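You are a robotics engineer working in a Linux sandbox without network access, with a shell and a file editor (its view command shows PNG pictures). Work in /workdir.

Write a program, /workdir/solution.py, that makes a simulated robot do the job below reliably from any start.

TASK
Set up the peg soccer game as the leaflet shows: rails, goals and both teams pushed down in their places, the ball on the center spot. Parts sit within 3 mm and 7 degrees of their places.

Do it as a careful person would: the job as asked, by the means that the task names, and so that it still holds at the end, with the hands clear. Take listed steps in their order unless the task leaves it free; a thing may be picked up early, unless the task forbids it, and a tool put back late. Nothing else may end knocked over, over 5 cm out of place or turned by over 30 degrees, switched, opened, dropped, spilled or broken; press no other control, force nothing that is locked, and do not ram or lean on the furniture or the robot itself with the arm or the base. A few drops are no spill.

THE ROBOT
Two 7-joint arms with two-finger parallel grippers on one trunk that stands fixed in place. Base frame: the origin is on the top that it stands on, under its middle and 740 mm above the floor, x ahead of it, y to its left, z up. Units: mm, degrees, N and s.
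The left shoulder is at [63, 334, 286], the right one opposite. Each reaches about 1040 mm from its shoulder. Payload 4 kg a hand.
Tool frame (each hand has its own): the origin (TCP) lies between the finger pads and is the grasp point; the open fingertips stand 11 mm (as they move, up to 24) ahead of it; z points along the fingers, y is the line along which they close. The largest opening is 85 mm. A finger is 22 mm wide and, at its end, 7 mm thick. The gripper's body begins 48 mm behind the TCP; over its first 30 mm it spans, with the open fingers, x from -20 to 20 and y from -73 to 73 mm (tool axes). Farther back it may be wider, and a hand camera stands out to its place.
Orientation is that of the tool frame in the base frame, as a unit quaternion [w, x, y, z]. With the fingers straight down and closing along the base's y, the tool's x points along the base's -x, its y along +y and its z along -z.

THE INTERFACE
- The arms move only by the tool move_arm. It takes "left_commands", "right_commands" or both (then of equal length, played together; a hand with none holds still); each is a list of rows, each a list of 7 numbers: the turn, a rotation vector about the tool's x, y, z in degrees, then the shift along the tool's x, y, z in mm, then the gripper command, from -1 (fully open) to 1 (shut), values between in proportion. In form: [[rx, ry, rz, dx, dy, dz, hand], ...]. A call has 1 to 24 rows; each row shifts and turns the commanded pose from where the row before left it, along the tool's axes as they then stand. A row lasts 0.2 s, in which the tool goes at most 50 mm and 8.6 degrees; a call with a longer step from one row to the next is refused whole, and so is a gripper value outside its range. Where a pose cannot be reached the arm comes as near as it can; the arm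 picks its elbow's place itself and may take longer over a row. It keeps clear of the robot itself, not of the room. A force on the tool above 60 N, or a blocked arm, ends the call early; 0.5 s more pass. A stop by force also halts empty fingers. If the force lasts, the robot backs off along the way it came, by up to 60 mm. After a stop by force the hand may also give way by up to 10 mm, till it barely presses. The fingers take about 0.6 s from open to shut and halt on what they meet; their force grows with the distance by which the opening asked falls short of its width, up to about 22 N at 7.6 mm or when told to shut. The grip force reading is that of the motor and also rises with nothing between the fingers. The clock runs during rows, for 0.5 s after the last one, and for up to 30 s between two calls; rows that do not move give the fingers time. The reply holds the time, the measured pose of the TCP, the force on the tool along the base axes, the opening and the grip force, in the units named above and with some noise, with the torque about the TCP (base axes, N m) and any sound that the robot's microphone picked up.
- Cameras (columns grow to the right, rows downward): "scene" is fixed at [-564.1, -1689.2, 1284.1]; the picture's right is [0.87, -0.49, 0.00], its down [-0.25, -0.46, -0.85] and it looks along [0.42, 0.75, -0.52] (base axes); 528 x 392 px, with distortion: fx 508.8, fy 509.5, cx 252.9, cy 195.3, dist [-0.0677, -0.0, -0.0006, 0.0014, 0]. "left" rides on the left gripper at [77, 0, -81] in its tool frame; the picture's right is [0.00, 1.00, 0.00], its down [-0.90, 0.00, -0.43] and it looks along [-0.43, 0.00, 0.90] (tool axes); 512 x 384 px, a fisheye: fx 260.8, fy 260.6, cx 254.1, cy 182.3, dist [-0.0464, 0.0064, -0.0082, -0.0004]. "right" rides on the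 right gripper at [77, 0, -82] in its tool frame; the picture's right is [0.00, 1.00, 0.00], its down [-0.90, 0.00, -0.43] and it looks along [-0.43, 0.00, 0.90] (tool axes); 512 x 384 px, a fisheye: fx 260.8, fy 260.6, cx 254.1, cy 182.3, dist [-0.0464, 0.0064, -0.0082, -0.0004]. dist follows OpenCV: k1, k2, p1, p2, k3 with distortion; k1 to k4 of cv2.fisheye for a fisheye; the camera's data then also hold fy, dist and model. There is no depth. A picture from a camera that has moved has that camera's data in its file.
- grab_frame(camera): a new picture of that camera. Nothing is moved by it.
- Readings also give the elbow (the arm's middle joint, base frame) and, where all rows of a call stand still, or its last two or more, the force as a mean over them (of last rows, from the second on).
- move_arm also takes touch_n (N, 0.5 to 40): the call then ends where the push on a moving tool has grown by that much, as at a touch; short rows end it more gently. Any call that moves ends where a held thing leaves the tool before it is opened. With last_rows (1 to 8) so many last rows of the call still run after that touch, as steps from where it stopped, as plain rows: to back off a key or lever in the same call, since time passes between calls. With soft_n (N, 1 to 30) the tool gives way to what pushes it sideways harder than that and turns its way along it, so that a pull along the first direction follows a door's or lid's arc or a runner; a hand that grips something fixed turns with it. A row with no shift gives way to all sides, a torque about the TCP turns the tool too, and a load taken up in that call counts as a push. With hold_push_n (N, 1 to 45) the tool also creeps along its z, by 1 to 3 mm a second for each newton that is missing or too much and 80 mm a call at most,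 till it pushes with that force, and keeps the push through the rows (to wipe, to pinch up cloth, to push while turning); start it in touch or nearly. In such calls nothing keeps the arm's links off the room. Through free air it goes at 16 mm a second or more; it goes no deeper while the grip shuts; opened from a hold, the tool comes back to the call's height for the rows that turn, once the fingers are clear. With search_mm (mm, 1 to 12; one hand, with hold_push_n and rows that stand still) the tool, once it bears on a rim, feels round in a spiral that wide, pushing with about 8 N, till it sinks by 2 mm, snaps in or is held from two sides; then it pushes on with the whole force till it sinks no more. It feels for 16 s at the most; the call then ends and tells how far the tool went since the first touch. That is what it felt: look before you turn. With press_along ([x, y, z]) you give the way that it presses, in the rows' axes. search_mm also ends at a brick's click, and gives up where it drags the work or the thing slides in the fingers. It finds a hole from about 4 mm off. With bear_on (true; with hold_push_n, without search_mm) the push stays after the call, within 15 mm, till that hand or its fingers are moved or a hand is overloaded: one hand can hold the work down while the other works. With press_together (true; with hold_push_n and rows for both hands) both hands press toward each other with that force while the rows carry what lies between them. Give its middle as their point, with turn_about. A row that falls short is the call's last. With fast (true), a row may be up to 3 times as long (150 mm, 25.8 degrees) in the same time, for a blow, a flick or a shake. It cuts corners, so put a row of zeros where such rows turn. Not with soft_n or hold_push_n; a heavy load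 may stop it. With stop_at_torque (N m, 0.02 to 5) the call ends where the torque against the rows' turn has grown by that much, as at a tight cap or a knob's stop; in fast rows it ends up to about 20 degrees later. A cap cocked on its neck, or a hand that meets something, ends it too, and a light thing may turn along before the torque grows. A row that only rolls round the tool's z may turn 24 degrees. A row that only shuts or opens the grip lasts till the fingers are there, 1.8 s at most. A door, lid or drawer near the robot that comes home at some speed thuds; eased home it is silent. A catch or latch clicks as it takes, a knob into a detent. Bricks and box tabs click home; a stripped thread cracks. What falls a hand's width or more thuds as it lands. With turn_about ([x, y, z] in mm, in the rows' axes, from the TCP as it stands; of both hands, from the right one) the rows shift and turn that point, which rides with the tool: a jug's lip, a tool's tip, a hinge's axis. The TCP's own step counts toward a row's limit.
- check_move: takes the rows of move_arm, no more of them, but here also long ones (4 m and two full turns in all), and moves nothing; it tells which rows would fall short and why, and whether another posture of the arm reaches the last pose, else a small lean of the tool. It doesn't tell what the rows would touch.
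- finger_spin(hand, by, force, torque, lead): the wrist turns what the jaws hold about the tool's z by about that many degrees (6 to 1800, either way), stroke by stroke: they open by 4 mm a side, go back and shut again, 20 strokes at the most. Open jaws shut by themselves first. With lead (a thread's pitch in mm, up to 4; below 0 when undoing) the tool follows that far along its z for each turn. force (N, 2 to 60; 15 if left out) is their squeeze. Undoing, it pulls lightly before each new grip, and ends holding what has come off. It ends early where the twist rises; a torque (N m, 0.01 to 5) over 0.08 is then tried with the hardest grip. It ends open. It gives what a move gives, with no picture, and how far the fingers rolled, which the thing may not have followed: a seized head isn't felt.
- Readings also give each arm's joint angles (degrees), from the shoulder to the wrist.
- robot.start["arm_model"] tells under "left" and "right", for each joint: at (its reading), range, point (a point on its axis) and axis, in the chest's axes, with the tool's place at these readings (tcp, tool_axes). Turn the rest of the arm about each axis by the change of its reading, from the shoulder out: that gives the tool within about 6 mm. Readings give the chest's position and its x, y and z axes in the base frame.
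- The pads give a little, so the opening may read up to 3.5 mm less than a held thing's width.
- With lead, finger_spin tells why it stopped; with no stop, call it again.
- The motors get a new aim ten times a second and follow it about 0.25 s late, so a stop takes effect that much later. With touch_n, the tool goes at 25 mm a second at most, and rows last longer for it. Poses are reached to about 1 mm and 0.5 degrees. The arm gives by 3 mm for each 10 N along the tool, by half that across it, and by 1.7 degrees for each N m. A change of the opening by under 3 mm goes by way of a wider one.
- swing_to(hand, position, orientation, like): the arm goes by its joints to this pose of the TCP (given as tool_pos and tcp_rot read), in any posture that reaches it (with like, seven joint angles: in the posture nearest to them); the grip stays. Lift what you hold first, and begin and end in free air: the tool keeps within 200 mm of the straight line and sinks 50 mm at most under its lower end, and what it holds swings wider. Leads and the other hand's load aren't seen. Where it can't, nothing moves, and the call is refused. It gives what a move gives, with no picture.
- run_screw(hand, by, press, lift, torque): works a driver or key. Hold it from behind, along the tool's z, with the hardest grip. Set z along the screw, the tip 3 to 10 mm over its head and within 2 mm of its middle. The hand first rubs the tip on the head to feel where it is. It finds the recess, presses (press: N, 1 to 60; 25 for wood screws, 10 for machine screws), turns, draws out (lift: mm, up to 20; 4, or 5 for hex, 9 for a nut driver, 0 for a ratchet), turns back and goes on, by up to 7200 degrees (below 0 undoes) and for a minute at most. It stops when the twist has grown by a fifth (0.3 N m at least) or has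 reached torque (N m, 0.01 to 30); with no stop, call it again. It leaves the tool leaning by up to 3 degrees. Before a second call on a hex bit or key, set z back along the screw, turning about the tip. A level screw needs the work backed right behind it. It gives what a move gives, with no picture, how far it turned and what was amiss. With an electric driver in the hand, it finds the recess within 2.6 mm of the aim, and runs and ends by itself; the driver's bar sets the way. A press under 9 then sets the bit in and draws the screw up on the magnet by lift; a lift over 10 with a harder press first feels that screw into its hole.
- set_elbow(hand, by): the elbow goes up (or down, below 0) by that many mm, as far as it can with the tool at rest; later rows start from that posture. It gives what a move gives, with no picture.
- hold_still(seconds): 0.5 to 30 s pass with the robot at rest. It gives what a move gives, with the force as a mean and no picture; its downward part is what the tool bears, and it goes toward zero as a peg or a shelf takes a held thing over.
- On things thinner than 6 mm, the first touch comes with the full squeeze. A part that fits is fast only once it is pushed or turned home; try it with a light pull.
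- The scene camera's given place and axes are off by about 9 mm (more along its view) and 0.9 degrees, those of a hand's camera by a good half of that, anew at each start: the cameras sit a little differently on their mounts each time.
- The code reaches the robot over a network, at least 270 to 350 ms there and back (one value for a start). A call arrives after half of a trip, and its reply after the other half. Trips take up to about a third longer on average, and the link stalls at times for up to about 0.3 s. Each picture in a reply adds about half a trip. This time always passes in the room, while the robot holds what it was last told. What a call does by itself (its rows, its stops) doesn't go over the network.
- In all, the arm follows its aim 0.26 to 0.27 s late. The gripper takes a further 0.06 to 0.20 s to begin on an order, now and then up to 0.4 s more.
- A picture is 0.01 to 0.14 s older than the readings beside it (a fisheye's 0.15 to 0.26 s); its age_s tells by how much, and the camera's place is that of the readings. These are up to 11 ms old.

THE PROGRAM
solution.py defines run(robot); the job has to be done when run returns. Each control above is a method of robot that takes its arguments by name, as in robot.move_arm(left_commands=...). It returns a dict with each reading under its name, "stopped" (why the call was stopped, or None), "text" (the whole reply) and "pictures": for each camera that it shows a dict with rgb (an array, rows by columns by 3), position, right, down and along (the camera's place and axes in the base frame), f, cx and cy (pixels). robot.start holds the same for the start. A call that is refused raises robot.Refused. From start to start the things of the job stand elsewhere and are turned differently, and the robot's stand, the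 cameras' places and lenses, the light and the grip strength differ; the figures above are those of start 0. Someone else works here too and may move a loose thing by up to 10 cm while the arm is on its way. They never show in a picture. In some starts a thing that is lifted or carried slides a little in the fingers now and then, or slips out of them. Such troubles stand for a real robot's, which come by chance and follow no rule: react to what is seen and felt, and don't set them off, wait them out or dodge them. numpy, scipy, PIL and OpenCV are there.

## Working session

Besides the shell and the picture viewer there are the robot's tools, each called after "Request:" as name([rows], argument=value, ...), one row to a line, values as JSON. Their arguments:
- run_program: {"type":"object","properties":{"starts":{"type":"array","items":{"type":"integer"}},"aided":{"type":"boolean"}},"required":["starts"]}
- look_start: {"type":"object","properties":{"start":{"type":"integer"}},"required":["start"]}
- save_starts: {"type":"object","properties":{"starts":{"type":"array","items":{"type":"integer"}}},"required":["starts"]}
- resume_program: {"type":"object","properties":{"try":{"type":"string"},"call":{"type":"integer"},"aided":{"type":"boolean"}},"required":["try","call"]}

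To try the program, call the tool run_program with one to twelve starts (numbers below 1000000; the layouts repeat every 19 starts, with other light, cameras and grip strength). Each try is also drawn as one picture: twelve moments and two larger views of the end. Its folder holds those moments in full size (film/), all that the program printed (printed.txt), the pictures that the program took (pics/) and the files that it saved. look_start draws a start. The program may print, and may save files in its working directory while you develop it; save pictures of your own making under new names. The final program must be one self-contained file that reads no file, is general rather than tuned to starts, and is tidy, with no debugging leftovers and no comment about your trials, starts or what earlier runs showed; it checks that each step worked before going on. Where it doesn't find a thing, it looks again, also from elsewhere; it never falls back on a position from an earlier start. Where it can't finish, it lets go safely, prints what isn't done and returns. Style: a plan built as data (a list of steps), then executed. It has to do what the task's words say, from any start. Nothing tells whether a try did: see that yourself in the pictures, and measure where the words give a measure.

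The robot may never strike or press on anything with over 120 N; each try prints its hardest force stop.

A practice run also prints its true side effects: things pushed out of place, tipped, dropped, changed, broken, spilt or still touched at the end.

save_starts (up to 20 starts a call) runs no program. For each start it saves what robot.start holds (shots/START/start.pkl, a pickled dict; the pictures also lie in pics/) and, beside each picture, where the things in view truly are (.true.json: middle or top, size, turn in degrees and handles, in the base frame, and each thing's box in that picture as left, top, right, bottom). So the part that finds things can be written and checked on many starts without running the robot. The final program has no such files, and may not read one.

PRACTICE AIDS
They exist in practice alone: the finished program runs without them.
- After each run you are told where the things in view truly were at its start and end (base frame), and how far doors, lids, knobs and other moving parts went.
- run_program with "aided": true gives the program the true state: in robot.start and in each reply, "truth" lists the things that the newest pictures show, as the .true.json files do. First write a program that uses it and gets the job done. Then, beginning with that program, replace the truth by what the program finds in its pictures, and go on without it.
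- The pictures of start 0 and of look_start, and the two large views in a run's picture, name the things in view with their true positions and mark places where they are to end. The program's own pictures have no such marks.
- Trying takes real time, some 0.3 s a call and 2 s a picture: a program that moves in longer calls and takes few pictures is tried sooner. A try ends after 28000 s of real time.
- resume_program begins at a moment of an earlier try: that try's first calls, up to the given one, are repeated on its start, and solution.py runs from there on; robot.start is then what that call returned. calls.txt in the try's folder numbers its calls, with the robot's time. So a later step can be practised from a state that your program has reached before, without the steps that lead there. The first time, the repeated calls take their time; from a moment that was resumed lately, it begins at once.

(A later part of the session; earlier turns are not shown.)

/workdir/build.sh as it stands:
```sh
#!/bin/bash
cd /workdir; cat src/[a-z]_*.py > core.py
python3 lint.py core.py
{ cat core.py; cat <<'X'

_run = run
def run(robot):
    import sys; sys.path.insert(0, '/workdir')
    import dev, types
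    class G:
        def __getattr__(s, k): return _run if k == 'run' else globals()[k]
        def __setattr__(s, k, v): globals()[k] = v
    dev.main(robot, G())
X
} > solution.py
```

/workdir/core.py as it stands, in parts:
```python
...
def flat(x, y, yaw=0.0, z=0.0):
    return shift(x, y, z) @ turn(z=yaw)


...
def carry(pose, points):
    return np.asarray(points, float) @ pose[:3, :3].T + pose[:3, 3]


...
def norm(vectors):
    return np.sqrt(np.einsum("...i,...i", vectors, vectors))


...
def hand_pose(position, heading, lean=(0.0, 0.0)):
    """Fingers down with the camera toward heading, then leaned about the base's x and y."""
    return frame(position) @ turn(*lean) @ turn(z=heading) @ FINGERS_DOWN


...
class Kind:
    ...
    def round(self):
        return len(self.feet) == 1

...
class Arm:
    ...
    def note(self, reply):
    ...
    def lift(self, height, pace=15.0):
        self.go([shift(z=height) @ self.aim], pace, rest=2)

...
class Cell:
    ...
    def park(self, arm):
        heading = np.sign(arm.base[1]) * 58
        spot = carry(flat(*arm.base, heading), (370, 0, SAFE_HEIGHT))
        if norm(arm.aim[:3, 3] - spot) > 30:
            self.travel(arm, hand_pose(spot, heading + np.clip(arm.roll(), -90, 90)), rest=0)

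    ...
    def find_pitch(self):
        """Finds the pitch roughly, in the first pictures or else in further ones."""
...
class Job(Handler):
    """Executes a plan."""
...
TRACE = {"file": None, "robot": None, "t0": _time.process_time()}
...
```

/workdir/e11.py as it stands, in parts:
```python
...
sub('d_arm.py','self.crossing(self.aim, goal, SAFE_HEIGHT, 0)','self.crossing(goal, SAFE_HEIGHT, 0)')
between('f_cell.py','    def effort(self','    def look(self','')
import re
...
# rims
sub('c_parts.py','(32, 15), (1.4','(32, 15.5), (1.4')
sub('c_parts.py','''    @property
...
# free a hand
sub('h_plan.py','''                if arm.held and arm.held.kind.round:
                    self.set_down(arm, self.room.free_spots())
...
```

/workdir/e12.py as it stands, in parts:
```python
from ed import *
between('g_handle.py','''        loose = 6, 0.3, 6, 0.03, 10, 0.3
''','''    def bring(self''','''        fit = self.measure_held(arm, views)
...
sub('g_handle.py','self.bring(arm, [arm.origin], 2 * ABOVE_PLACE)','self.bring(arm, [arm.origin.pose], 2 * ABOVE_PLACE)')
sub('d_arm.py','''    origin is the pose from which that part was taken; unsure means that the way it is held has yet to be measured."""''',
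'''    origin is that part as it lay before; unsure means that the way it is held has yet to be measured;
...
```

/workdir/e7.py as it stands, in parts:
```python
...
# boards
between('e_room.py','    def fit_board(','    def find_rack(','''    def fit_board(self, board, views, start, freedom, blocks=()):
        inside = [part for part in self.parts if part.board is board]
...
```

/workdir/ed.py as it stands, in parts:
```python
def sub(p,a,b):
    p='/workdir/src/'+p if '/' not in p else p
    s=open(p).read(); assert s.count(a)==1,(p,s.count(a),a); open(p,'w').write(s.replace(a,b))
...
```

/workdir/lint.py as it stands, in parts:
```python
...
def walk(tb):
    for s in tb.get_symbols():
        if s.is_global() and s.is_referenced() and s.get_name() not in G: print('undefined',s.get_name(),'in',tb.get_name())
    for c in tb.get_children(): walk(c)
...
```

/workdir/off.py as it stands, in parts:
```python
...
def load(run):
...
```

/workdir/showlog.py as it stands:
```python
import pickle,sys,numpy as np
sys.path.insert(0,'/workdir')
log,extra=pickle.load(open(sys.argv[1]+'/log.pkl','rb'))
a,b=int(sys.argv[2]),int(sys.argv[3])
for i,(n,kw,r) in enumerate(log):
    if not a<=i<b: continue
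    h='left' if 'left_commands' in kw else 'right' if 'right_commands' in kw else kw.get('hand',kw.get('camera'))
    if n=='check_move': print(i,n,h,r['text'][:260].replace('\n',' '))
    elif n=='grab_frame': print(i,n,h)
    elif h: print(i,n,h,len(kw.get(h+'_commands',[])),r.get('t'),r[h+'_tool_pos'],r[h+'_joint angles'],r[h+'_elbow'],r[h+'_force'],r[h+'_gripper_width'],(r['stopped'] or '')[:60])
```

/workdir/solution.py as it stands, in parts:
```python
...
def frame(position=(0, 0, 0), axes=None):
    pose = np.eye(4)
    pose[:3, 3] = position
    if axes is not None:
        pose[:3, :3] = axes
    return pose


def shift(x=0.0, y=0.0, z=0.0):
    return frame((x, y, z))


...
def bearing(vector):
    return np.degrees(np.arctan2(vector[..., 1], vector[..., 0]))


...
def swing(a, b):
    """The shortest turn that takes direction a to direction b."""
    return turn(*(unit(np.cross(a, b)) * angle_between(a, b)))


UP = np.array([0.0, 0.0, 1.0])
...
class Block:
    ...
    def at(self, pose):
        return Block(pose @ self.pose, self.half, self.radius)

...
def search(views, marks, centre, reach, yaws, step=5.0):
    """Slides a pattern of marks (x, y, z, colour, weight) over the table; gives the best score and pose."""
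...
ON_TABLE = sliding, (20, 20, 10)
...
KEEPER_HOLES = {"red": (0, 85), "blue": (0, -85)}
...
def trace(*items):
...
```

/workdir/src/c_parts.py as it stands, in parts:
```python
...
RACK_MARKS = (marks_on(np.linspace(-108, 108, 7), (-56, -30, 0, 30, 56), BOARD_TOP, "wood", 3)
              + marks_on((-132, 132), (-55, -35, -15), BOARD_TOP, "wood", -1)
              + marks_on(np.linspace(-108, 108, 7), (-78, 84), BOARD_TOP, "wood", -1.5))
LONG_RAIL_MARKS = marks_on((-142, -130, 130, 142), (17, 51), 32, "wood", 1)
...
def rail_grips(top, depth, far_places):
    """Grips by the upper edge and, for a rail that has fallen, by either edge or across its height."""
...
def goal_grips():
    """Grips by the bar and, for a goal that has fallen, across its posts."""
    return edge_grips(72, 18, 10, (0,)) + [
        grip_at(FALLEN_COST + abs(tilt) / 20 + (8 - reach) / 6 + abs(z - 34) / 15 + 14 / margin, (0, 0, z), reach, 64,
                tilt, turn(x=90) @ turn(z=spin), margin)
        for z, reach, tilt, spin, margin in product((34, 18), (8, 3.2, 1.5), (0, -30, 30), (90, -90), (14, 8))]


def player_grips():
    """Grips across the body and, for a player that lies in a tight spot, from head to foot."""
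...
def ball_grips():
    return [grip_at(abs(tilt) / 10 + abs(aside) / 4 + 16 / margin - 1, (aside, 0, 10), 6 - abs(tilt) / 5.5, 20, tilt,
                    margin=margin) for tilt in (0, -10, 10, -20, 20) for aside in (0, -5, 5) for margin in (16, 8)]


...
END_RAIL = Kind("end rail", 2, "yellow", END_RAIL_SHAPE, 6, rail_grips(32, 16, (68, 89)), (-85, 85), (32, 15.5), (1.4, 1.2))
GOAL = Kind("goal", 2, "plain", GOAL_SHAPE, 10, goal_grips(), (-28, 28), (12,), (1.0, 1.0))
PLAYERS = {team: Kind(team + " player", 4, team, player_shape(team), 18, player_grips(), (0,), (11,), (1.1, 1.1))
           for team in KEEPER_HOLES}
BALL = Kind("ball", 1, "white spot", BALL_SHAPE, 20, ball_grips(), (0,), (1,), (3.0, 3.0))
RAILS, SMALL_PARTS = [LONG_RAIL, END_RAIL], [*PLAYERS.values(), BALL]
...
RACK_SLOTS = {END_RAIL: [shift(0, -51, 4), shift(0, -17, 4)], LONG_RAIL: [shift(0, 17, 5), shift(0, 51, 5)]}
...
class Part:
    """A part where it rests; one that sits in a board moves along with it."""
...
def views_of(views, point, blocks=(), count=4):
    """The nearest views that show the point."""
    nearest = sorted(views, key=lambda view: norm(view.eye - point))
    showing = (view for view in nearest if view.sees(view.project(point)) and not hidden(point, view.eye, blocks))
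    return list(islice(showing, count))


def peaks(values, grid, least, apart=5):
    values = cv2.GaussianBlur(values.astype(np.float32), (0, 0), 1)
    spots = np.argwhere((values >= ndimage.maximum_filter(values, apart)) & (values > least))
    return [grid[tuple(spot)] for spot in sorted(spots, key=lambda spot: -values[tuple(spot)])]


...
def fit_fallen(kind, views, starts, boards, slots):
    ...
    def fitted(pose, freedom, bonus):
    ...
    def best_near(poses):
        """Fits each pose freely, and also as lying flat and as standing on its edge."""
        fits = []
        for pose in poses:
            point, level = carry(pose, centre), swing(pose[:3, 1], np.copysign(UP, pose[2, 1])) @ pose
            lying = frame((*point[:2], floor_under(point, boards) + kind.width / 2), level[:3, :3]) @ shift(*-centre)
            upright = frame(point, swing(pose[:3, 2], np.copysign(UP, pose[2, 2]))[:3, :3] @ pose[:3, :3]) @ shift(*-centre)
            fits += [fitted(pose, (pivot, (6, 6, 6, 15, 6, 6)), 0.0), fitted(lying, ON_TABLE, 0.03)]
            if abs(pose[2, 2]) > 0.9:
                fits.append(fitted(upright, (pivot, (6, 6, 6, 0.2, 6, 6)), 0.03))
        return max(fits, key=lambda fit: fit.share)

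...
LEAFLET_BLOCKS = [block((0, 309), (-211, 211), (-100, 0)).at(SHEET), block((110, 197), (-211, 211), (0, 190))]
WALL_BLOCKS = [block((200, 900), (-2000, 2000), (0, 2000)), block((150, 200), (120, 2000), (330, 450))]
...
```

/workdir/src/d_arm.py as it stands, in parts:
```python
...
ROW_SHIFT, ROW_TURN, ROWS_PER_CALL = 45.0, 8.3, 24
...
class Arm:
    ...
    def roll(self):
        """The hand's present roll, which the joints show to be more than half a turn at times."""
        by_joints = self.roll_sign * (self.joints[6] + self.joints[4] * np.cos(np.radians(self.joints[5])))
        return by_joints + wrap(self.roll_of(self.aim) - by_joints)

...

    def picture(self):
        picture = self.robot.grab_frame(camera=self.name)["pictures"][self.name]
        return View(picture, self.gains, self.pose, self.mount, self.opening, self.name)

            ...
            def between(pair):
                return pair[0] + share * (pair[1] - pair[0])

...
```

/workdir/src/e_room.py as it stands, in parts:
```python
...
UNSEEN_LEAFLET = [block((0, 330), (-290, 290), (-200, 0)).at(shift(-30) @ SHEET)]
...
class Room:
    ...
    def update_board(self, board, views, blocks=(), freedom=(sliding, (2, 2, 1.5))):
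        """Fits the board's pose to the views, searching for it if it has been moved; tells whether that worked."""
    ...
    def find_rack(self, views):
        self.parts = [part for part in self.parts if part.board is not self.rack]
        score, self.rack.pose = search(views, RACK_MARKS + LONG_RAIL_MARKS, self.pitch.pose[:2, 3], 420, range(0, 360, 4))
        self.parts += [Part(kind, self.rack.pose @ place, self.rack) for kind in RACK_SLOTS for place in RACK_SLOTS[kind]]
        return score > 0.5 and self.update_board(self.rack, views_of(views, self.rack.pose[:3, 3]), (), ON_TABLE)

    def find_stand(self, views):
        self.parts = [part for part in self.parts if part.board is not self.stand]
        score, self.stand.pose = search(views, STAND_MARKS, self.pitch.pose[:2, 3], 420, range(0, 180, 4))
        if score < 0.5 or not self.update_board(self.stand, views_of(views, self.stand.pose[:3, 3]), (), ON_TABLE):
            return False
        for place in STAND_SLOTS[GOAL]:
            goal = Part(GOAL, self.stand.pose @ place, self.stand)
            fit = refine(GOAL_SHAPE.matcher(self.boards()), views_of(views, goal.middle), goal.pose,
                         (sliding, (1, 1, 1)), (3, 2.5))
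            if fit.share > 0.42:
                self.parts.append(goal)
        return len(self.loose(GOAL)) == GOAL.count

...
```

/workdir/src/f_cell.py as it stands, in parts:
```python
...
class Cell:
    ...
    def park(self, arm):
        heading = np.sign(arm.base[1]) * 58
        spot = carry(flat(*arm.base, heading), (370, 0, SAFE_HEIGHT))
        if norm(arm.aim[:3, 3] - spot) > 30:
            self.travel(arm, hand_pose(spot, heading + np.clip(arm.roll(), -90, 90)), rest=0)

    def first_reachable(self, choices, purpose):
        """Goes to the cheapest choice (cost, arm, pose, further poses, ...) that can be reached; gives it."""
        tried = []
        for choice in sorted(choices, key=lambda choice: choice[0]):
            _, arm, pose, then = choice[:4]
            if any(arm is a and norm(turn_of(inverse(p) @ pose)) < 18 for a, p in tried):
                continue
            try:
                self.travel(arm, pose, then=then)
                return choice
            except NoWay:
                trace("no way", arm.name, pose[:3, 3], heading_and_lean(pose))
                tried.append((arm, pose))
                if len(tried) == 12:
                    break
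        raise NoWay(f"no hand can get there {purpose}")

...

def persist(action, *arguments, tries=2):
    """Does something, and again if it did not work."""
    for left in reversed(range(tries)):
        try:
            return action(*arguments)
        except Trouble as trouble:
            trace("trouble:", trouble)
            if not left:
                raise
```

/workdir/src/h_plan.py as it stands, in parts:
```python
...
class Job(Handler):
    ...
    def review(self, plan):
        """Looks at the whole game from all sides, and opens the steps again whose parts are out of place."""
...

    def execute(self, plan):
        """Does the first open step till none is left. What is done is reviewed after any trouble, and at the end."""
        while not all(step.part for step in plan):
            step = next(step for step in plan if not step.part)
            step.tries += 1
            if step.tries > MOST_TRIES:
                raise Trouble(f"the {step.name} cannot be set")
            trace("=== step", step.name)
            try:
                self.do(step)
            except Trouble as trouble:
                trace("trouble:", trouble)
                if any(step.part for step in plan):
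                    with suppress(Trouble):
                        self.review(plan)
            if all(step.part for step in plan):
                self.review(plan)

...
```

```bash
cd /workdir; python3 showlog.py runs/023_start115 698 706 | cut -c1-300;python3 showlog.py runs/023_start115 731 736 | cut -c1-300; python3 showlog.py runs/023_start115 851 859 | cut -c1-300;  python3 showlog.py runs/023_start115 888 914 | cut -c1-300; python3 - <<'X'
import pickle
log,extra=pickle.load(open('/workdir/runs/023_start115/log.pkl','rb'))
print(log[697][2]['text'][:900])
print(log[0][2]['arm_model']['right'])
X
```

```text
698 grab_frame right
699 check_move right every row is in reach
700 move_arm right 15 1361.4 [504.6, -370.1, 221.2] [40.7, 44.2, 82.9, 95.4, -44.7, 81.3, -40.3] [292.2, -145.1, 582.5] [0.3, 0.0, 0.5] 27.6 
701 move_arm right 15 1365.3 [256.8, -644.2, 335.6] [2.9, 32.0, 99.4, 93.8, -31.7, 91.6, -44.3] [286.6, -333.3, 636.2] [-1.0, -0.3, 0.2] 27.6 
702 check_move left every row is in reach
703 check_move left every row is in reach
704 check_move left every row is in reach
705 check_move left every row is in reach
731 check_move left every row is in reach
732 check_move left every row is in reach
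733 check_move right every row is in reach
734 move_arm right 19 1438.2 [290.0, -354.8, 99.9] [34.6, 26.8, 56.9, 134.5, -30.7, 45.2, 29.8] [224.7, -224.0, 656.8] [-0.1, 0.3, 0.3] 27.6 
735 move_arm right 4 1439.9 [290.9, -356.2, 89.7] [32.4, 28.4, 54.8, 135.0, -33.0, 43.5, 32.0] [239.1, -225.9, 654.6] [0.0, -0.3, 0.2] 27.6 
851 grab_frame right
852 check_move right every row is in reach
853 move_arm right 16 1659.4 [492.3, -361.3, 266.2] [19.4, 19.3, 25.7, 92.7, -1.4, 68.5, 36.0] [197.0, -289.5, 682.7] [0.2, 0.7, 0.1] 27.5 
854 move_arm right 15 1663.4 [257.0, -643.9, 334.8] [-17.4, 9.8, 49.2, 93.6, -7.8, 79.8, 38.7] [131.1, -358.3, 700.6] [-0.6, 0.1, 0.3] 27.5 
855 check_move left every row is in reach
856 move_arm left 22 1669.8 [554.7, 215.6, 335.4] [44.5, 39.3, 73.6, 67.8, 137.2, -99.4, -133.5] [260.6, 145.6, 607.3] [-0.8, 1.0, 0.5] 48.0 
857 move_arm left 21 1674.8 [226.7, -331.5, 336.1] [83.8, 54.6, 58.3, 21.5, 126.3, -103.7, -152.4] [105.4, -14.4, 522.7] [0.3, -0.1, 0.1] 48.0 
858 move_arm left 16 1678.9 [231.8, -331.9, 90.0] [95.0, 63.3, 54.8, 60.2, 123.9, -70.1, -133.0] [33.2, -46.0, 472.2] [0.2, 0.3, -0.4] 48.0 
888 move_arm left 2 1731.0 [159.4, -45.3, 42.1] [104.3, 39.7, 46.5, 127.4, 109.1, -34.9, -84.3] [-2.5, 63.6, 607.1] [0.3, -0.3, 0.4] 18.0 
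889 move_arm left 13 1735.0 [159.6, -46.1, 55.3] [106.3, 38.3, 49.4, 126.9, 112.5, -36.7, -87.4] [-7.4, 74.5, 613.5] [-0.4, 0.3, 0.0] 17.0 
890 move_arm left 7 1737.3 [159.6, -46.1, 103.9] [112.3, 32.5, 57.1, 124.6, 125.1, -41.5, -98.8] [-18.1, 112.9, 638.1] [-0.5, 0.0, -0.5] 17.0 
891 check_move left every row is in reach
892 move_arm left 8 1740.5 [363.6, -87.2, 125.7] [85.8, 44.5, 58.5, 98.7, 126.4, -59.2, -103.7] [88.0, 33.2, 584.0] [-1.0, 0.4, -0.7] 17.0 
893 move_arm left 6 1742.5 [364.5, -87.4, 72.1] [83.1, 49.0, 53.8, 101.2, 120.5, -53.5, -98.6] [106.6, 13.7, 558.6] [-0.1, 0.2, 0.0] 17.0 
894 grab_frame left
895 check_move left left hand would fall short: row 9 (row 9: joint 6, 7 at its end (1 is at the shoulder); short by 1.0 mm and 32.0 degrees; another posture of the arm reaches the last pose)
896 check_move left left hand would fall short: row 9 (row 9: joint 6, 7 at its end (1 is at the shoulder); short by 1.0 mm and 32.0 degrees; another posture of the arm reaches the last pose)
897 check_move left every row is in reach
898 check_move left left hand would fall short: row 14, 15, 16, 17, 18, 19, 20 (row 14: joint 6, 7 at its end (1 is at the shoulder); short by 2.0 mm and 4.0 degrees; another posture of the arm reaches the last pose)
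899 check_move left left hand would fall short: row 13, 14, 15, 16, 17, 18, 19, 20 (row 13: joint 6, 7 at its end (1 is at the shoulder); short by 4.0 mm and 9.0 degrees; another posture of the arm reaches the last pose)
900 check_move left every row is in reach
901 check_move left every row is in reach
902 move_arm left 16 1750.8 [491.4, 245.1, 336.0] [53.7, 29.8, 77.8, 83.3, 145.1, -91.6, -117.2] [198.8, 167.9, 647.3] [1.1, -0.7, -0.9] 17.0 
903 move_arm left 16 1754.9 [257.8, 644.8, 335.2] [3.4, 27.2, 93.1, 93.6, 152.8, -88.1, -113.4] [257.7, 330.5, 659.0] [-1.2, -0.4, 0.3] 17.0 
904 check_move right every row is in reach
905 move_arm right 24 1761.2 [366.0, -90.2, 187.5] [40.2, 18.6, 2.8, 108.0, -0.9, 53.0, 37.9] [167.7, -248.8, 685.9] [-0.3, 0.8, 0.3] 27.5 
906 grab_frame right
907 check_move right every row is in reach
908 move_arm right 18 1766.7 [366.0, -90.2, 186.9] [24.3, 20.1, -18.3, 107.4, 8.2, 53.5, 126.6] [190.7, -277.4, 680.9] [-0.3, 0.4, 0.2] 27.5 
909 grab_frame right
910 check_move right every row is in reach
911 move_arm right 16 1772.0 [365.5, -89.1, 186.8] [43.1, 18.9, 6.5, 107.7, -2.6, 53.5, 22.2] [165.0, -239.1, 680.4] [0.6, -0.4, 0.1] 27.5 
912 move_arm right 15 1775.9 [364.8, -89.7, 186.6] [57.7, 19.6, 25.6, 108.6, -10.2, 54.1, -54.6] [141.6, -216.8, 679.9] [0.3, 0.1, -0.8] 27.5 
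913 grab_frame right
t: 1352.9
left_tool_pos: [256.3, 641.9, 335.2]
left_tcp_rot: [0.001, 0.961, -0.276, 0.0]
left_force: [0.4, -0.6, -0.1]
left_mean force: [0.04, 0.05, 0.21]
left_ft_torque: [0.02, 0.03, 0.02]
left_gripper_width: 48.0
left_finger_force: 0.1
left_joint angles: [2.8, 19.7, 83.3, 94.0, 160.3, -84.1, -65.8]
left_elbow: [210.8, 335.0, 682.3]
right_tool_pos: [412.0, 55.2, 104.9]
right_tcp_rot: [0.001, 0.951, -0.308, 0.0]
right_force: [0.2, -0.9, 0.0]
right_mean force: [0.0, 0.03, 0.35]
right_ft_torque: [-0.02, 0.01, 0.02]
right_gripper_width: 27.6
right_finger_force: 0.1
right_joint angles: [82.0, 55.6, 66.4, 88.7, -52.8, 71.6, -42.8]
right_elbow: [117.2, 17.0, 519.6]
right joints allow a turn about the tool's z of: [140.0, -300.0]
chest position: [-0.1, 0.1, 285.8]
chest axes: [[1.0, 0.0, 0.0], [0.0, 1.0, 0.0], [0.0, 0.0, 1.0]]
{'at': [105.73, -41.01, 68.14, 100.59, 37.75, 95.85, 140.8], 'range': [[-175.0, 175.0], [-126.0, 126.0], [-175.0, 175.0], [2.0, 145.0], [-175.0, 175.0], [-117.0, 117.0], [-175.0, 175.0]], 'point': [[60.0, -330.0, -128.3], [65.2, -328.5, 0.0], [108.7, -459.7, 158.8], [142.7, -588.9, 321.4], [299.8, -454.1, 346.5], [381.3, -387.4, 357.2], [381.1, -387.3, 189.8]], 'axis': [[0.0, 0.0, 1.0], [-0.9626, -0.2711, 0.0], [-0.1779, 0.6316, -0.7546], [-0.5482, 0.5732, 0.609], [-0.7706, -0.6291, -0.1015], [-0.6324, 0.7746, 0.0], [0.0003, 0.0003, 1.0]], 'slides': [False, False, False, False, False, False, False], 'tcp': [381.1, -387.3, 47.7], 'tool_axes': [[-1.0, -0.0004, 0.0003], [-0.0004, 1.0, -0.0003], [-0.0003, -0.0003, -1.0]]}
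```

```bash
cd /workdir; cat core.py > solution.py; cat >> solution.py <<'X'

def run(robot):
    TRACE['file']=open('trace.txt','w')
    job=Job(robot); job.find_pitch()
    def sw(arm,like,z=430):
        heading=np.sign(arm.base[1])*58
        pose=hand_pose(carry(flat(*arm.base,heading),(370,0,z)),heading)
        x,y,zz,w=Rotation.from_matrix(pose[:3,:3]).as_quat()
        t0=arm.joints
        try:
            r=robot.swing_to(hand=arm.name,position=[float(v) for v in pose[:3,3]],orientation=[float(v) for v in (w,x,y,zz)],like=like)
            arm.note(r); arm.aim=arm.pose
            print(arm.name,t0.round(),'->',arm.joints.round(),arm.elbow.round(),'t',r['t'],r['stopped'],norm(arm.pose[:3,3]-pose[:3,3]).round(1))
        except robot.Refused as e: print(arm.name,t0.round(),'refused',str(e)[:300])
    for arm in job.arms[::-1]:
        job.active=arm; job.park(arm); arm.lift(95)
        sw(arm,[-58,10,0,95,0,75,0])
    for arm in job.arms[:1]:
        sw(arm,[3,20,83,94,160,-84,-100]); sw(arm,[-58,10,0,95,0,75,0])
X
```

```text
(no output)
```

Request:
run_program(starts=[115,24])

```text
start 115: the program ran to its end; ended at 35 s after 13 calls; force stops 0; side effects: none; picture: runs/024_start115/film.png
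truly, at the start (base frame, mm): long rail middle [350.0, 255.0, 27.0], turned 6.0 degrees; end rail middle [357.0, 187.0, 20.0], turned 6.0 degrees; white goal middle [290.0, -259.0, 40.0], turned -90.0 degrees; red peg player middle [333.0, -384.0, 27.0], turned -58.0 degrees; red peg player middle [231.0, -334.0, 27.0], turned 134.0 degrees; red peg player middle [382.0, -339.0, 27.0], turned -152.0 degrees; red peg player middle [574.0, -299.0, 27.0], turned -32.0 degrees; long rail middle [346.0, 289.0, 27.0], turned 6.0 degrees; end rail middle [353.0, 221.0, 20.0], turned 6.0 degrees; white goal middle [290.0, -211.0, 40.0], turned -90.0 degrees; blue peg player middle [443.0, -320.0, 9.0], turned 1.0 degrees; blue peg player middle [153.0, -170.0, 27.0], turned -131.0 degrees; blue peg player middle [288.0, -355.0, 27.0], turned -114.0 degrees; blue peg player middle [159.0, -49.0, 27.0], turned -5.0 degrees; white wooden ball middle [221.0, -133.0, 10.0], turned 140.0 degrees; soccer pitch middle [365.0, -5.0, 9.0], turned -90.0 degrees
truly, at the end (base frame, mm): long rail middle [350.0, 255.0, 27.0], turned 6.0 degrees; end rail middle [357.0, 187.0, 20.0], turned 6.0 degrees; white goal middle [290.0, -259.0, 40.0], turned -90.0 degrees; red peg player middle [333.0, -384.0, 27.0], turned -58.0 degrees; red peg player middle [231.0, -334.0, 27.0], turned 134.0 degrees; red peg player middle [382.0, -339.0, 27.0], turned -152.0 degrees; red peg player middle [574.0, -299.0, 27.0], turned -32.0 degrees; long rail middle [346.0, 289.0, 27.0], turned 6.0 degrees; end rail middle [353.0, 221.0, 20.0], turned 6.0 degrees; white goal middle [290.0, -211.0, 40.0], turned -90.0 degrees; blue peg player middle [443.0, -320.0, 9.0], turned 1.0 degrees; blue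 peg player middle [153.0, -170.0, 27.0], turned -131.0 degrees; blue peg player middle [288.0, -355.0, 27.0], turned -114.0 degrees; blue peg player middle [159.0, -49.0, 27.0], turned -5.0 degrees; white wooden ball middle [221.0, -133.0, 10.0], turned 140.0 degrees; catch cup middle [255.0, 645.0, 9.0], turned -90.0 degrees
right [ 63. -20.  96.  77.  21. 100.  69.] -> [-55.   8.   5.  75.  -1.  97.   1.] [  90. -378.  703.] t 17.2 None 0.4
left [-22.   9.  45.  76.  -6.  97.  98.] -> [-54.   8.   5.  75.  -1.  97.   1.] [ 88. 384. 700.] t 33.7 None 0.9
left [-54.   8.   5.  75.  -1.  97.   1.] refused it found no way there; nothing moved
left [-54.   8.   5.  75.  -1.  97.   1.] -> [-54.   8.   5.  75.  -1.  97.   1.] [ 88. 384. 700.] t 35.2 None 0.9

start 24: the program ran to its end; ended at 35 s after 13 calls; force stops 0; side effects: none; picture: runs/024_start24/film.png
truly, at the start (base frame, mm): long rail middle [339.0, 267.0, 27.0], turned -1.0 degrees; end rail middle [337.0, 199.0, 20.0], turned -1.0 degrees; white goal middle [290.0, -259.0, 40.0], turned -90.0 degrees; red peg player middle [456.0, -383.0, 27.0], turned -170.0 degrees; red peg player middle [515.0, -320.0, 9.0], turned -180.0 degrees; red peg player middle [499.0, -169.0, 27.0], turned -35.0 degrees; red peg player middle [317.0, -320.0, 27.0], turned 41.0 degrees; long rail middle [339.0, 301.0, 27.0], turned -1.0 degrees; end rail middle [338.0, 233.0, 20.0], turned -1.0 degrees; white goal middle [290.0, -211.0, 40.0], turned -90.0 degrees; blue peg player middle [371.0, -355.0, 27.0], turned -146.0 degrees; blue peg player middle [196.0, -7.0, 27.0], turned -163.0 degrees; blue peg player middle [473.0, -327.0, 27.0], turned -104.0 degrees; blue peg player middle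 [494.0, -3.0, 27.0], turned 57.0 degrees; white wooden ball middle [243.0, -99.0, 10.0], turned 30.0 degrees; peg soccer leaflet middle [629.0, -5.0, 133.0], turned -90.0 degrees
truly, at the end (base frame, mm): long rail middle [339.0, 267.0, 27.0], turned -1.0 degrees; end rail middle [337.0, 199.0, 20.0], turned -1.0 degrees; white goal middle [290.0, -259.0, 40.0], turned -90.0 degrees; red peg player middle [456.0, -383.0, 27.0], turned -170.0 degrees; red peg player middle [515.0, -320.0, 9.0], turned -180.0 degrees; red peg player middle [499.0, -169.0, 27.0], turned -35.0 degrees; red peg player middle [317.0, -320.0, 27.0], turned 41.0 degrees; long rail middle [339.0, 301.0, 27.0], turned -1.0 degrees; end rail middle [338.0, 233.0, 20.0], turned -1.0 degrees; white goal middle [290.0, -211.0, 40.0], turned -90.0 degrees; blue peg player middle [371.0, -355.0, 27.0], turned -146.0 degrees; blue peg player middle [196.0, -7.0, 27.0], turned -163.0 degrees; blue peg player middle [473.0, -327.0, 27.0], turned -104.0 degrees; blue peg player middle [494.0, -3.0, 27.0], turned 57.0 degrees; white wooden ball middle [243.0, -99.0, 10.0], turned 30.0 degrees; catch cup middle [255.0, 645.0, 9.0], turned -90.0 degrees
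right [ 62. -21.  95.  77.  21. 100.  68.] -> [-54.   8.   6.  76.  -1.  96.   1.] [  90. -380.  701.] t 16.9 None 0.5
left [-40.   8.  22.  76.  -3.  97.  94.] -> [-56.   8.   2.  75.  -0.  97.   1.] [ 88. 380. 702.] t 33.0 None 0.1
left [-56.   8.   2.  75.  -0.  97.   1.] refused it found no way there; nothing moved
left [-56.   8.   2.  75.  -0.  97.   1.] -> [-56.   8.   2.  75.  -0.  97.   1.] [ 88. 380. 702.] t 34.4 None 0.2
```

```bash
cd /workdir; cat > t20.py <<'X'
import pickle,glob,sys,numpy as np
for run in sorted(glob.glob('runs/01[4-9]_*')+glob.glob('runs/02[0-3]_*')):
    try: log,extra=pickle.load(open(run+'/log.pkl','rb'))
    except Exception as e: continue
    out=[]
    for h in ('left','right'):
        J=[(i,np.array(r[h+'_joint angles'])) for i,(n,kw,r) in enumerate(log) if h+'_joint angles' in r]
        neg=np.array([j[5]<0 for i,j in J]); 
        ch=[(J[k][0],int(neg[k])) for k in range(1,len(J)) if neg[k]!=neg[k-1]]
        out.append(f"{h} minj6 {min(j[5] for i,j in J):.0f} {ch[:6]} j2_0 {J[0][1][1]:.0f} j6_0 {J[0][1][5]:.0f}")
    print(run[5:],len(log),*out)
X
python3 t20.py
```

```text
014_start1 537 left minj6 16 [] j2_0 40 j6_0 95 right minj6 14 [] j2_0 26 j6_0 78
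014_start12 967 left minj6 37 [] j2_0 23 j6_0 70 right minj6 25 [] j2_0 10 j6_0 78
014_start14 414 left minj6 20 [] j2_0 22 j6_0 80 right minj6 35 [] j2_0 35 j6_0 88
014_start16 520 left minj6 -4 [(457, 1), (462, 0)] j2_0 45 j6_0 94 right minj6 24 [] j2_0 20 j6_0 82
014_start18 490 left minj6 28 [] j2_0 40 j6_0 91 right minj6 23 [] j2_0 24 j6_0 72
014_start2 483 left minj6 24 [] j2_0 24 j6_0 70 right minj6 7 [] j2_0 28 j6_0 72
014_start4 498 left minj6 19 [] j2_0 37 j6_0 87 right minj6 19 [] j2_0 28 j6_0 80
014_start5 679 left minj6 33 [] j2_0 37 j6_0 91 right minj6 18 [] j2_0 23 j6_0 77
014_start6 190 left minj6 22 [] j2_0 22 j6_0 83 right minj6 22 [] j2_0 36 j6_0 88
014_start7 464 left minj6 16 [] j2_0 42 j6_0 92 right minj6 24 [] j2_0 31 j6_0 79
014_start8 466 left minj6 25 [] j2_0 20 j6_0 70 right minj6 16 [] j2_0 26 j6_0 79
014_start9 290 left minj6 24 [] j2_0 24 j6_0 86 right minj6 27 [] j2_0 24 j6_0 72
015_start0 329 left minj6 35 [] j2_0 41 j6_0 96 right minj6 30 [] j2_0 23 j6_0 71
015_start10 382 left minj6 30 [] j2_0 38 j6_0 87 right minj6 41 [] j2_0 45 j6_0 84
015_start12 305 left minj6 33 [] j2_0 23 j6_0 70 right minj6 26 [] j2_0 10 j6_0 78
015_start3 319 left minj6 21 [] j2_0 36 j6_0 86 right minj6 33 [] j2_0 25 j6_0 80
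015_start5 352 left minj6 32 [] j2_0 37 j6_0 91 right minj6 27 [] j2_0 23 j6_0 77
015_start9 91 left minj6 51 [] j2_0 24 j6_0 86 right minj6 28 [] j2_0 24 j6_0 72
016_start1 413 left minj6 10 [] j2_0 40 j6_0 95 right minj6 14 [] j2_0 26 j6_0 78
016_start11 404 left minj6 23 [] j2_0 35 j6_0 80 right minj6 31 [] j2_0 32 j6_0 74
016_start13 299 left minj6 21 [] j2_0 28 j6_0 73 right minj6 36 [] j2_0 34 j6_0 89
016_start16 474 left minj6 37 [] j2_0 45 j6_0 94 right minj6 9 [] j2_0 20 j6_0 82
016_start18 355 left minj6 -2 [(290, 1), (301, 0)] j2_0 40 j6_0 91 right minj6 12 [] j2_0 24 j6_0 72
016_start2 420 left minj6 35 [] j2_0 24 j6_0 70 right minj6 28 [] j2_0 28 j6_0 72
016_start6 392 left minj6 14 [] j2_0 22 j6_0 83 right minj6 2 [] j2_0 36 j6_0 88
016_start9 266 left minj6 24 [] j2_0 24 j6_0 86 right minj6 22 [] j2_0 24 j6_0 72
021_start19 550 left minj6 32 [] j2_0 39 j6_0 98 right minj6 15 [] j2_0 21 j6_0 77
021_start20 544 left minj6 19 [] j2_0 42 j6_0 96 right minj6 18 [] j2_0 20 j6_0 86
021_start22 529 left minj6 22 [] j2_0 37 j6_0 85 right minj6 21 [] j2_0 20 j6_0 75
021_start24 29 left minj6 92 [] j2_0 41 j6_0 92 right minj6 93 [] j2_0 -44 j6_0 93
021_start26 520 left minj6 17 [] j2_0 24 j6_0 72 right minj6 23 [] j2_0 17 j6_0 73
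021_start28 1115 left minj6 -30 [(282, 1), (295, 0), (297, 1), (310, 0)] j2_0 42 j6_0 92 right minj6 12 [] j2_0 24 j6_0 80
021_start29 490 left minj6 26 [] j2_0 37 j6_0 94 right minj6 29 [] j2_0 32 j6_0 75
021_start30 484 left minj6 24 [] j2_0 35 j6_0 80 right minj6 13 [] j2_0 26 j6_0 69
021_start32 615 left minj6 21 [] j2_0 39 j6_0 88 right minj6 17 [] j2_0 -32 j6_0 87
021_start33 820 left minj6 11 [] j2_0 28 j6_0 72 right minj6 -20 [(470, 1), (474, 0), (601, 1), (610, 0)] j2_0 26 j6_0 70
021_start35 512 left minj6 11 [] j2_0 39 j6_0 88 right minj6 25 [] j2_0 22 j6_0 87
021_start37 500 left minj6 13 [] j2_0 46 j6_0 93 right minj6 23 [] j2_0 22 j6_0 71
023_start102 691 left minj6 16 [] j2_0 26 j6_0 73 right minj6 13 [] j2_0 26 j6_0 74
023_start104 731 left minj6 -102 [(224, 1), (259, 0), (285, 1), (320, 0), (346, 1), (381, 0)] j2_0 47 j6_0 96 right minj6 25 [] j2_0 5 j6_0 82
023_start106 642 left minj6 23 [] j2_0 23 j6_0 78 right minj6 14 [] j2_0 -31 j6_0 89
023_start108 781 left minj6 7 [] j2_0 25 j6_0 73 right minj6 38 [] j2_0 -31 j6_0 90
023_start110 571 left minj6 -19 [(203, 1), (212, 0)] j2_0 35 j6_0 91 right minj6 9 [] j2_0 38 j6_0 79
023_start112 736 left minj6 15 [] j2_0 36 j6_0 94 right minj6 -27 [(386, 1), (400, 0), (430, 1), (439, 0)] j2_0 33 j6_0 77
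023_start115 1089 left minj6 -104 [(215, 1), (228, 0), (272, 1), (285, 0), (305, 1), (342, 0)] j2_0 25 j6_0 72 right minj6 32 [] j2_0 -41 j6_0 96
023_start24 2084 left minj6 28 [] j2_0 41 j6_0 92 right minj6 22 [] j2_0 -44 j6_0 93
```

```bash
cd /workdir; cat > e13.py <<'X'
from ed import *
sub('d_arm.py','''    def picture(self):''','''    def raise_elbow(self):
        """Brings the joints to a plain posture with the elbow up; the hand, which has to be in free air, stays."""
        x, y, z, w = Rotation.from_matrix(self.aim[:3, :3]).as_quat().tolist()
        like = [-abs(bearing(self.aim[:2, 3] - self.base)), 10, 0, 80, 0, 90, self.roll_sign * self.roll()]
        with suppress(self.robot.Refused):
            self.note(self.robot.swing_to(hand=self.name, position=self.aim[:3, 3].tolist(), orientation=[w, x, y, z],
                                          like=[float(angle) for angle in like]))
            self.aim, self.doubt = self.pose, np.ones(2)

    def picture(self):''')
sub('f_cell.py','''    def first_reachable(self''','''    def untangle(self):
        """Parks both arms in a plain posture, which leaves most ways open."""
        for arm in sorted(self.arms, key=lambda arm: arm is not self.active):
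            with suppress(NoWay):
                self.park(arm)
                arm.lift(90, ROW_SHIFT)
                arm.raise_elbow()

    def first_reachable(self''')
sub('f_cell.py','''        if norm(arm.aim[:3, 3] - spot) > 30:
''','''        if norm(arm.aim[:2, 3] - spot[:2]) > 30 or abs(arm.aim[2, 3] - spot[2]) > 60:
''')
sub('h_plan.py','''                trace("trouble:", trouble)
                if any(step.part for step in plan):
                    with suppress(Trouble):
                        self.review(plan)
''','''                print(f"{step.name}: {trouble}")
                trace("trouble:", trouble)
                self.recover(plan)
''')
sub('h_plan.py','''    def execute(self, plan):
        """Does the first open step till none is left. What is done is reviewed after any trouble, and at the end."""
''','''    def recover(self, plan):
        """After any trouble: checks that what is done still holds, and gives the arms a fresh start."""
        with suppress(Trouble):
            if any(step.part for step in plan):
                self.review(plan)
        with suppress(Trouble):
            self.untangle()

    def execute(self, plan):
        """Does the first open step till none is left and a last review finds nothing amiss."""
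''')
X
python3 e13.py; ./build.sh
cat > final.py <<'X'
"""builds the clean solution.py (or the file named) from src/, without the tracing"""
import ast,glob,sys,re
src=''.join(open(f).read() for f in sorted(glob.glob('/workdir/src/[a-y]_*.py')))
lines=src.split('\n'); drop=set()
for n in ast.walk(ast.parse(src)):
    if isinstance(n,ast.Expr) and isinstance(n.value,ast.Call) and getattr(n.value.func,'id','')=='trace':
        drop|=set(range(n.lineno-1,n.end_lineno))
out='\n'.join(l for k,l in enumerate(lines) if k not in drop)
for fn in ast.walk(ast.parse(out)):
    if isinstance(fn,ast.FunctionDef):
        st={n.id for n in ast.walk(fn) if isinstance(n,ast.Name) and isinstance(n.ctx,ast.Store)}|{n.name for n in ast.walk(fn) if isinstance(n,ast.ExceptHandler) and n.name}|{a.arg for a in fn.args.args}
        ld={n.id for n in ast.walk(fn) if isinstance(n,ast.Name) and isinstance(n.ctx,ast.Load)}
        for v in st-ld-{'_','self'}: print('unused',v,'in',fn.name)
for k,l in enumerate(out.split('\n')):
    if len(l)>120: print('long',k+1,l.strip()[:150])
open(sys.argv[1] if len(sys.argv)>1 else '/workdir/solution.py','w').write(out)
print(out.count('\n'),'lines')
X
python3 final.py /tmp/f.py
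```

```text
attr? other T 632
unused trouble in persist
long 799 LONG_RAIL = Kind("long rail", 2, "wood", LONG_RAIL_SHAPE, 6, rail_grips(43, 21, (115, 135)), (-85, 85), (11,), (1.6, 0.6))
long 800 END_RAIL = Kind("end rail", 2, "yellow", END_RAIL_SHAPE, 6, rail_grips(32, 16, (68, 89)), (-85, 85), (32, 15.5), (1.4, 1.2))
long 926 for spot in peaks(layers.max(0), grid + heights[layers.argmax(0)][..., None] * UP, -0.1 if kind is BALL else 0.1):
long 1022 upright = frame(point, swing(pose[:3, 2], np.copysign(UP, pose[2, 2]))[:3, :3] @ pose[:3, :3]) @ shift(*-centre)
long 1172 poses = [poses[k] for k in np.linspace(0, len(poses) - 4, ROWS_PER_CALL - 3).round().astype(int)] + poses[-3:]
long 1341 blocks += [item.at(leaflet) for item in (UNSEEN_LEAFLET if self.leaflet is None else LEAFLET_BLOCKS) + WALL_BLOCKS]
long 1392 score, self.rack.pose = search(views, RACK_MARKS + LONG_RAIL_MARKS, self.pitch.pose[:2, 3], 420, range(0, 360, 4))
long 1393 self.parts += [Part(kind, self.rack.pose @ place, self.rack) for kind in RACK_SLOTS for place in RACK_SLOTS[kind]]
long 1820 """The ways to pass the held part on: (cost, giver, its pose, (), the other hand's grip and its pose to that)."""
long 1851 """Passes the held rail or goal to the other hand, if possible in a grip that suits the target; gives that hand."""
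2383 lines
```

```bash
cd /workdir; cat > e14.py <<'X'
from ed import *
sub('f_cell.py','''        if norm(arm.aim[:2, 3] - spot[:2]) > 30 or abs(arm.aim[2, 3] - spot[2]) > 60:
''','''        if norm(arm.aim[:3, 3] - spot) > 30:
''')
between('f_cell.py','def persist(',None,'''def persist(action, *arguments):
    """Does something, and once more if it did not work."""
    with suppress(Trouble):
        return action(*arguments)
    return action(*arguments)
''')
sub('c_parts.py','rail_grips(43, 21, (115, 135)), (-85, 85), (11,), (1.6, 0.6))','rail_grips(43, 21, (115, 135)),\n                 feet=(-85, 85), rims=(11,), play=(1.6, 0.6))')
sub('c_parts.py','rail_grips(32, 16, (68, 89)), (-85, 85), (32, 15.5), (1.4, 1.2))','rail_grips(32, 16, (68, 89)),\n                feet=(-85, 85), rims=(32, 15.5), play=(1.4, 1.2))')
sub('c_parts.py','goal_grips(), (-28, 28), (12,), (1.0, 1.0))','goal_grips(), feet=(-28, 28), rims=(12,), play=(1.0, 1.0))')
sub('c_parts.py','''player_grips(), (0,), (11,), (1.1, 1.1))
           for team in KEEPER_HOLES}''','''player_grips(),
                      feet=(0,), rims=(11,), play=(1.1, 1.1)) for team in KEEPER_HOLES}''')
sub('c_parts.py','ball_grips(), (0,), (1,), (3.0, 3.0))','ball_grips(), feet=(0,), rims=(1,), play=(3.0, 3.0))')
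sub('c_parts.py','''        for spot in peaks(layers.max(0), grid + heights[layers.argmax(0)][..., None] * UP, -0.1 if kind is BALL else 0.1):
''','''        spots = grid + heights[layers.argmax(0)][..., None] * UP
        for spot in peaks(layers.max(0), spots, -0.1 if kind is BALL else 0.1):
''')
sub('c_parts.py','''            upright = frame(point, swing(pose[:3, 2], np.copysign(UP, pose[2, 2]))[:3, :3] @ pose[:3, :3]) @ shift(*-centre)
''','')
sub('c_parts.py','''                fits.append(fitted(upright, (pivot''','''                erect = swing(pose[:3, 2], np.copysign(UP, pose[2, 2])) @ pose
                upright = frame(point, erect[:3, :3]) @ shift(*-centre)
                fits.append(fitted(upright, (pivot''')
sub('d_arm.py','''            poses = [poses[k] for k in np.linspace(0, len(poses) - 4, ROWS_PER_CALL - 3).round().astype(int)] + poses[-3:]
''','''            chosen = np.linspace(0, len(poses) - 4, ROWS_PER_CALL - 3).round().astype(int)
            poses = [poses[k] for k in chosen] + poses[-3:]
''')
sub('e_room.py','''        blocks += [item.at(leaflet) for item in (UNSEEN_LEAFLET if self.leaflet is None else LEAFLET_BLOCKS) + WALL_BLOCKS]
''','''        beyond = (UNSEEN_LEAFLET if self.leaflet is None else LEAFLET_BLOCKS) + WALL_BLOCKS
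        blocks += [item.at(leaflet) for item in beyond]
''')
between('e_room.py','''        self.parts = [part for part in self.parts if part.board is not self.rack]''','''    def find_stand''','''        rack = self.rack
        self.parts = [part for part in self.parts if part.board is not rack]
        score, rack.pose = search(views, RACK_MARKS + LONG_RAIL_MARKS, self.pitch.pose[:2, 3], 420, range(0, 360, 4))
        self.parts += [Part(kind, rack.pose @ place, rack) for kind in RACK_SLOTS for place in RACK_SLOTS[kind]]
        return score > 0.5 and self.update_board(rack, views_of(views, rack.pose[:3, 3]), (), ON_TABLE)

''')
sub('g_handle.py','''"""The ways to pass the held part on: (cost, giver, its pose, (), the other hand's grip and its pose to that)."""''','''"""The ways to pass the held part on: (cost, giver, its pose, (), the taker's grip, its relative pose)."""''')
sub('g_handle.py','''"""Passes the held rail or goal to the other hand, if possible in a grip that suits the target; gives that hand."""''','''"""Passes the held rail or goal to the other hand, at best in a grip that suits the target; gives that hand."""''')
X
python3 e14.py; echo 'dict()' > inject.txt; ./build.sh; python3 final.py; python3 lint.py solution.py; python3 -c "
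import solution; print('ok')"; grep -n "trace\|open(" solution.py
```

```text
attr? other T 632
2387 lines
attr? other T 632
ok
```

```bash
cd /workdir; ./build.sh; cat inject.txt; cp -r src src_025
```

```text
attr? other T 632
dict()
```

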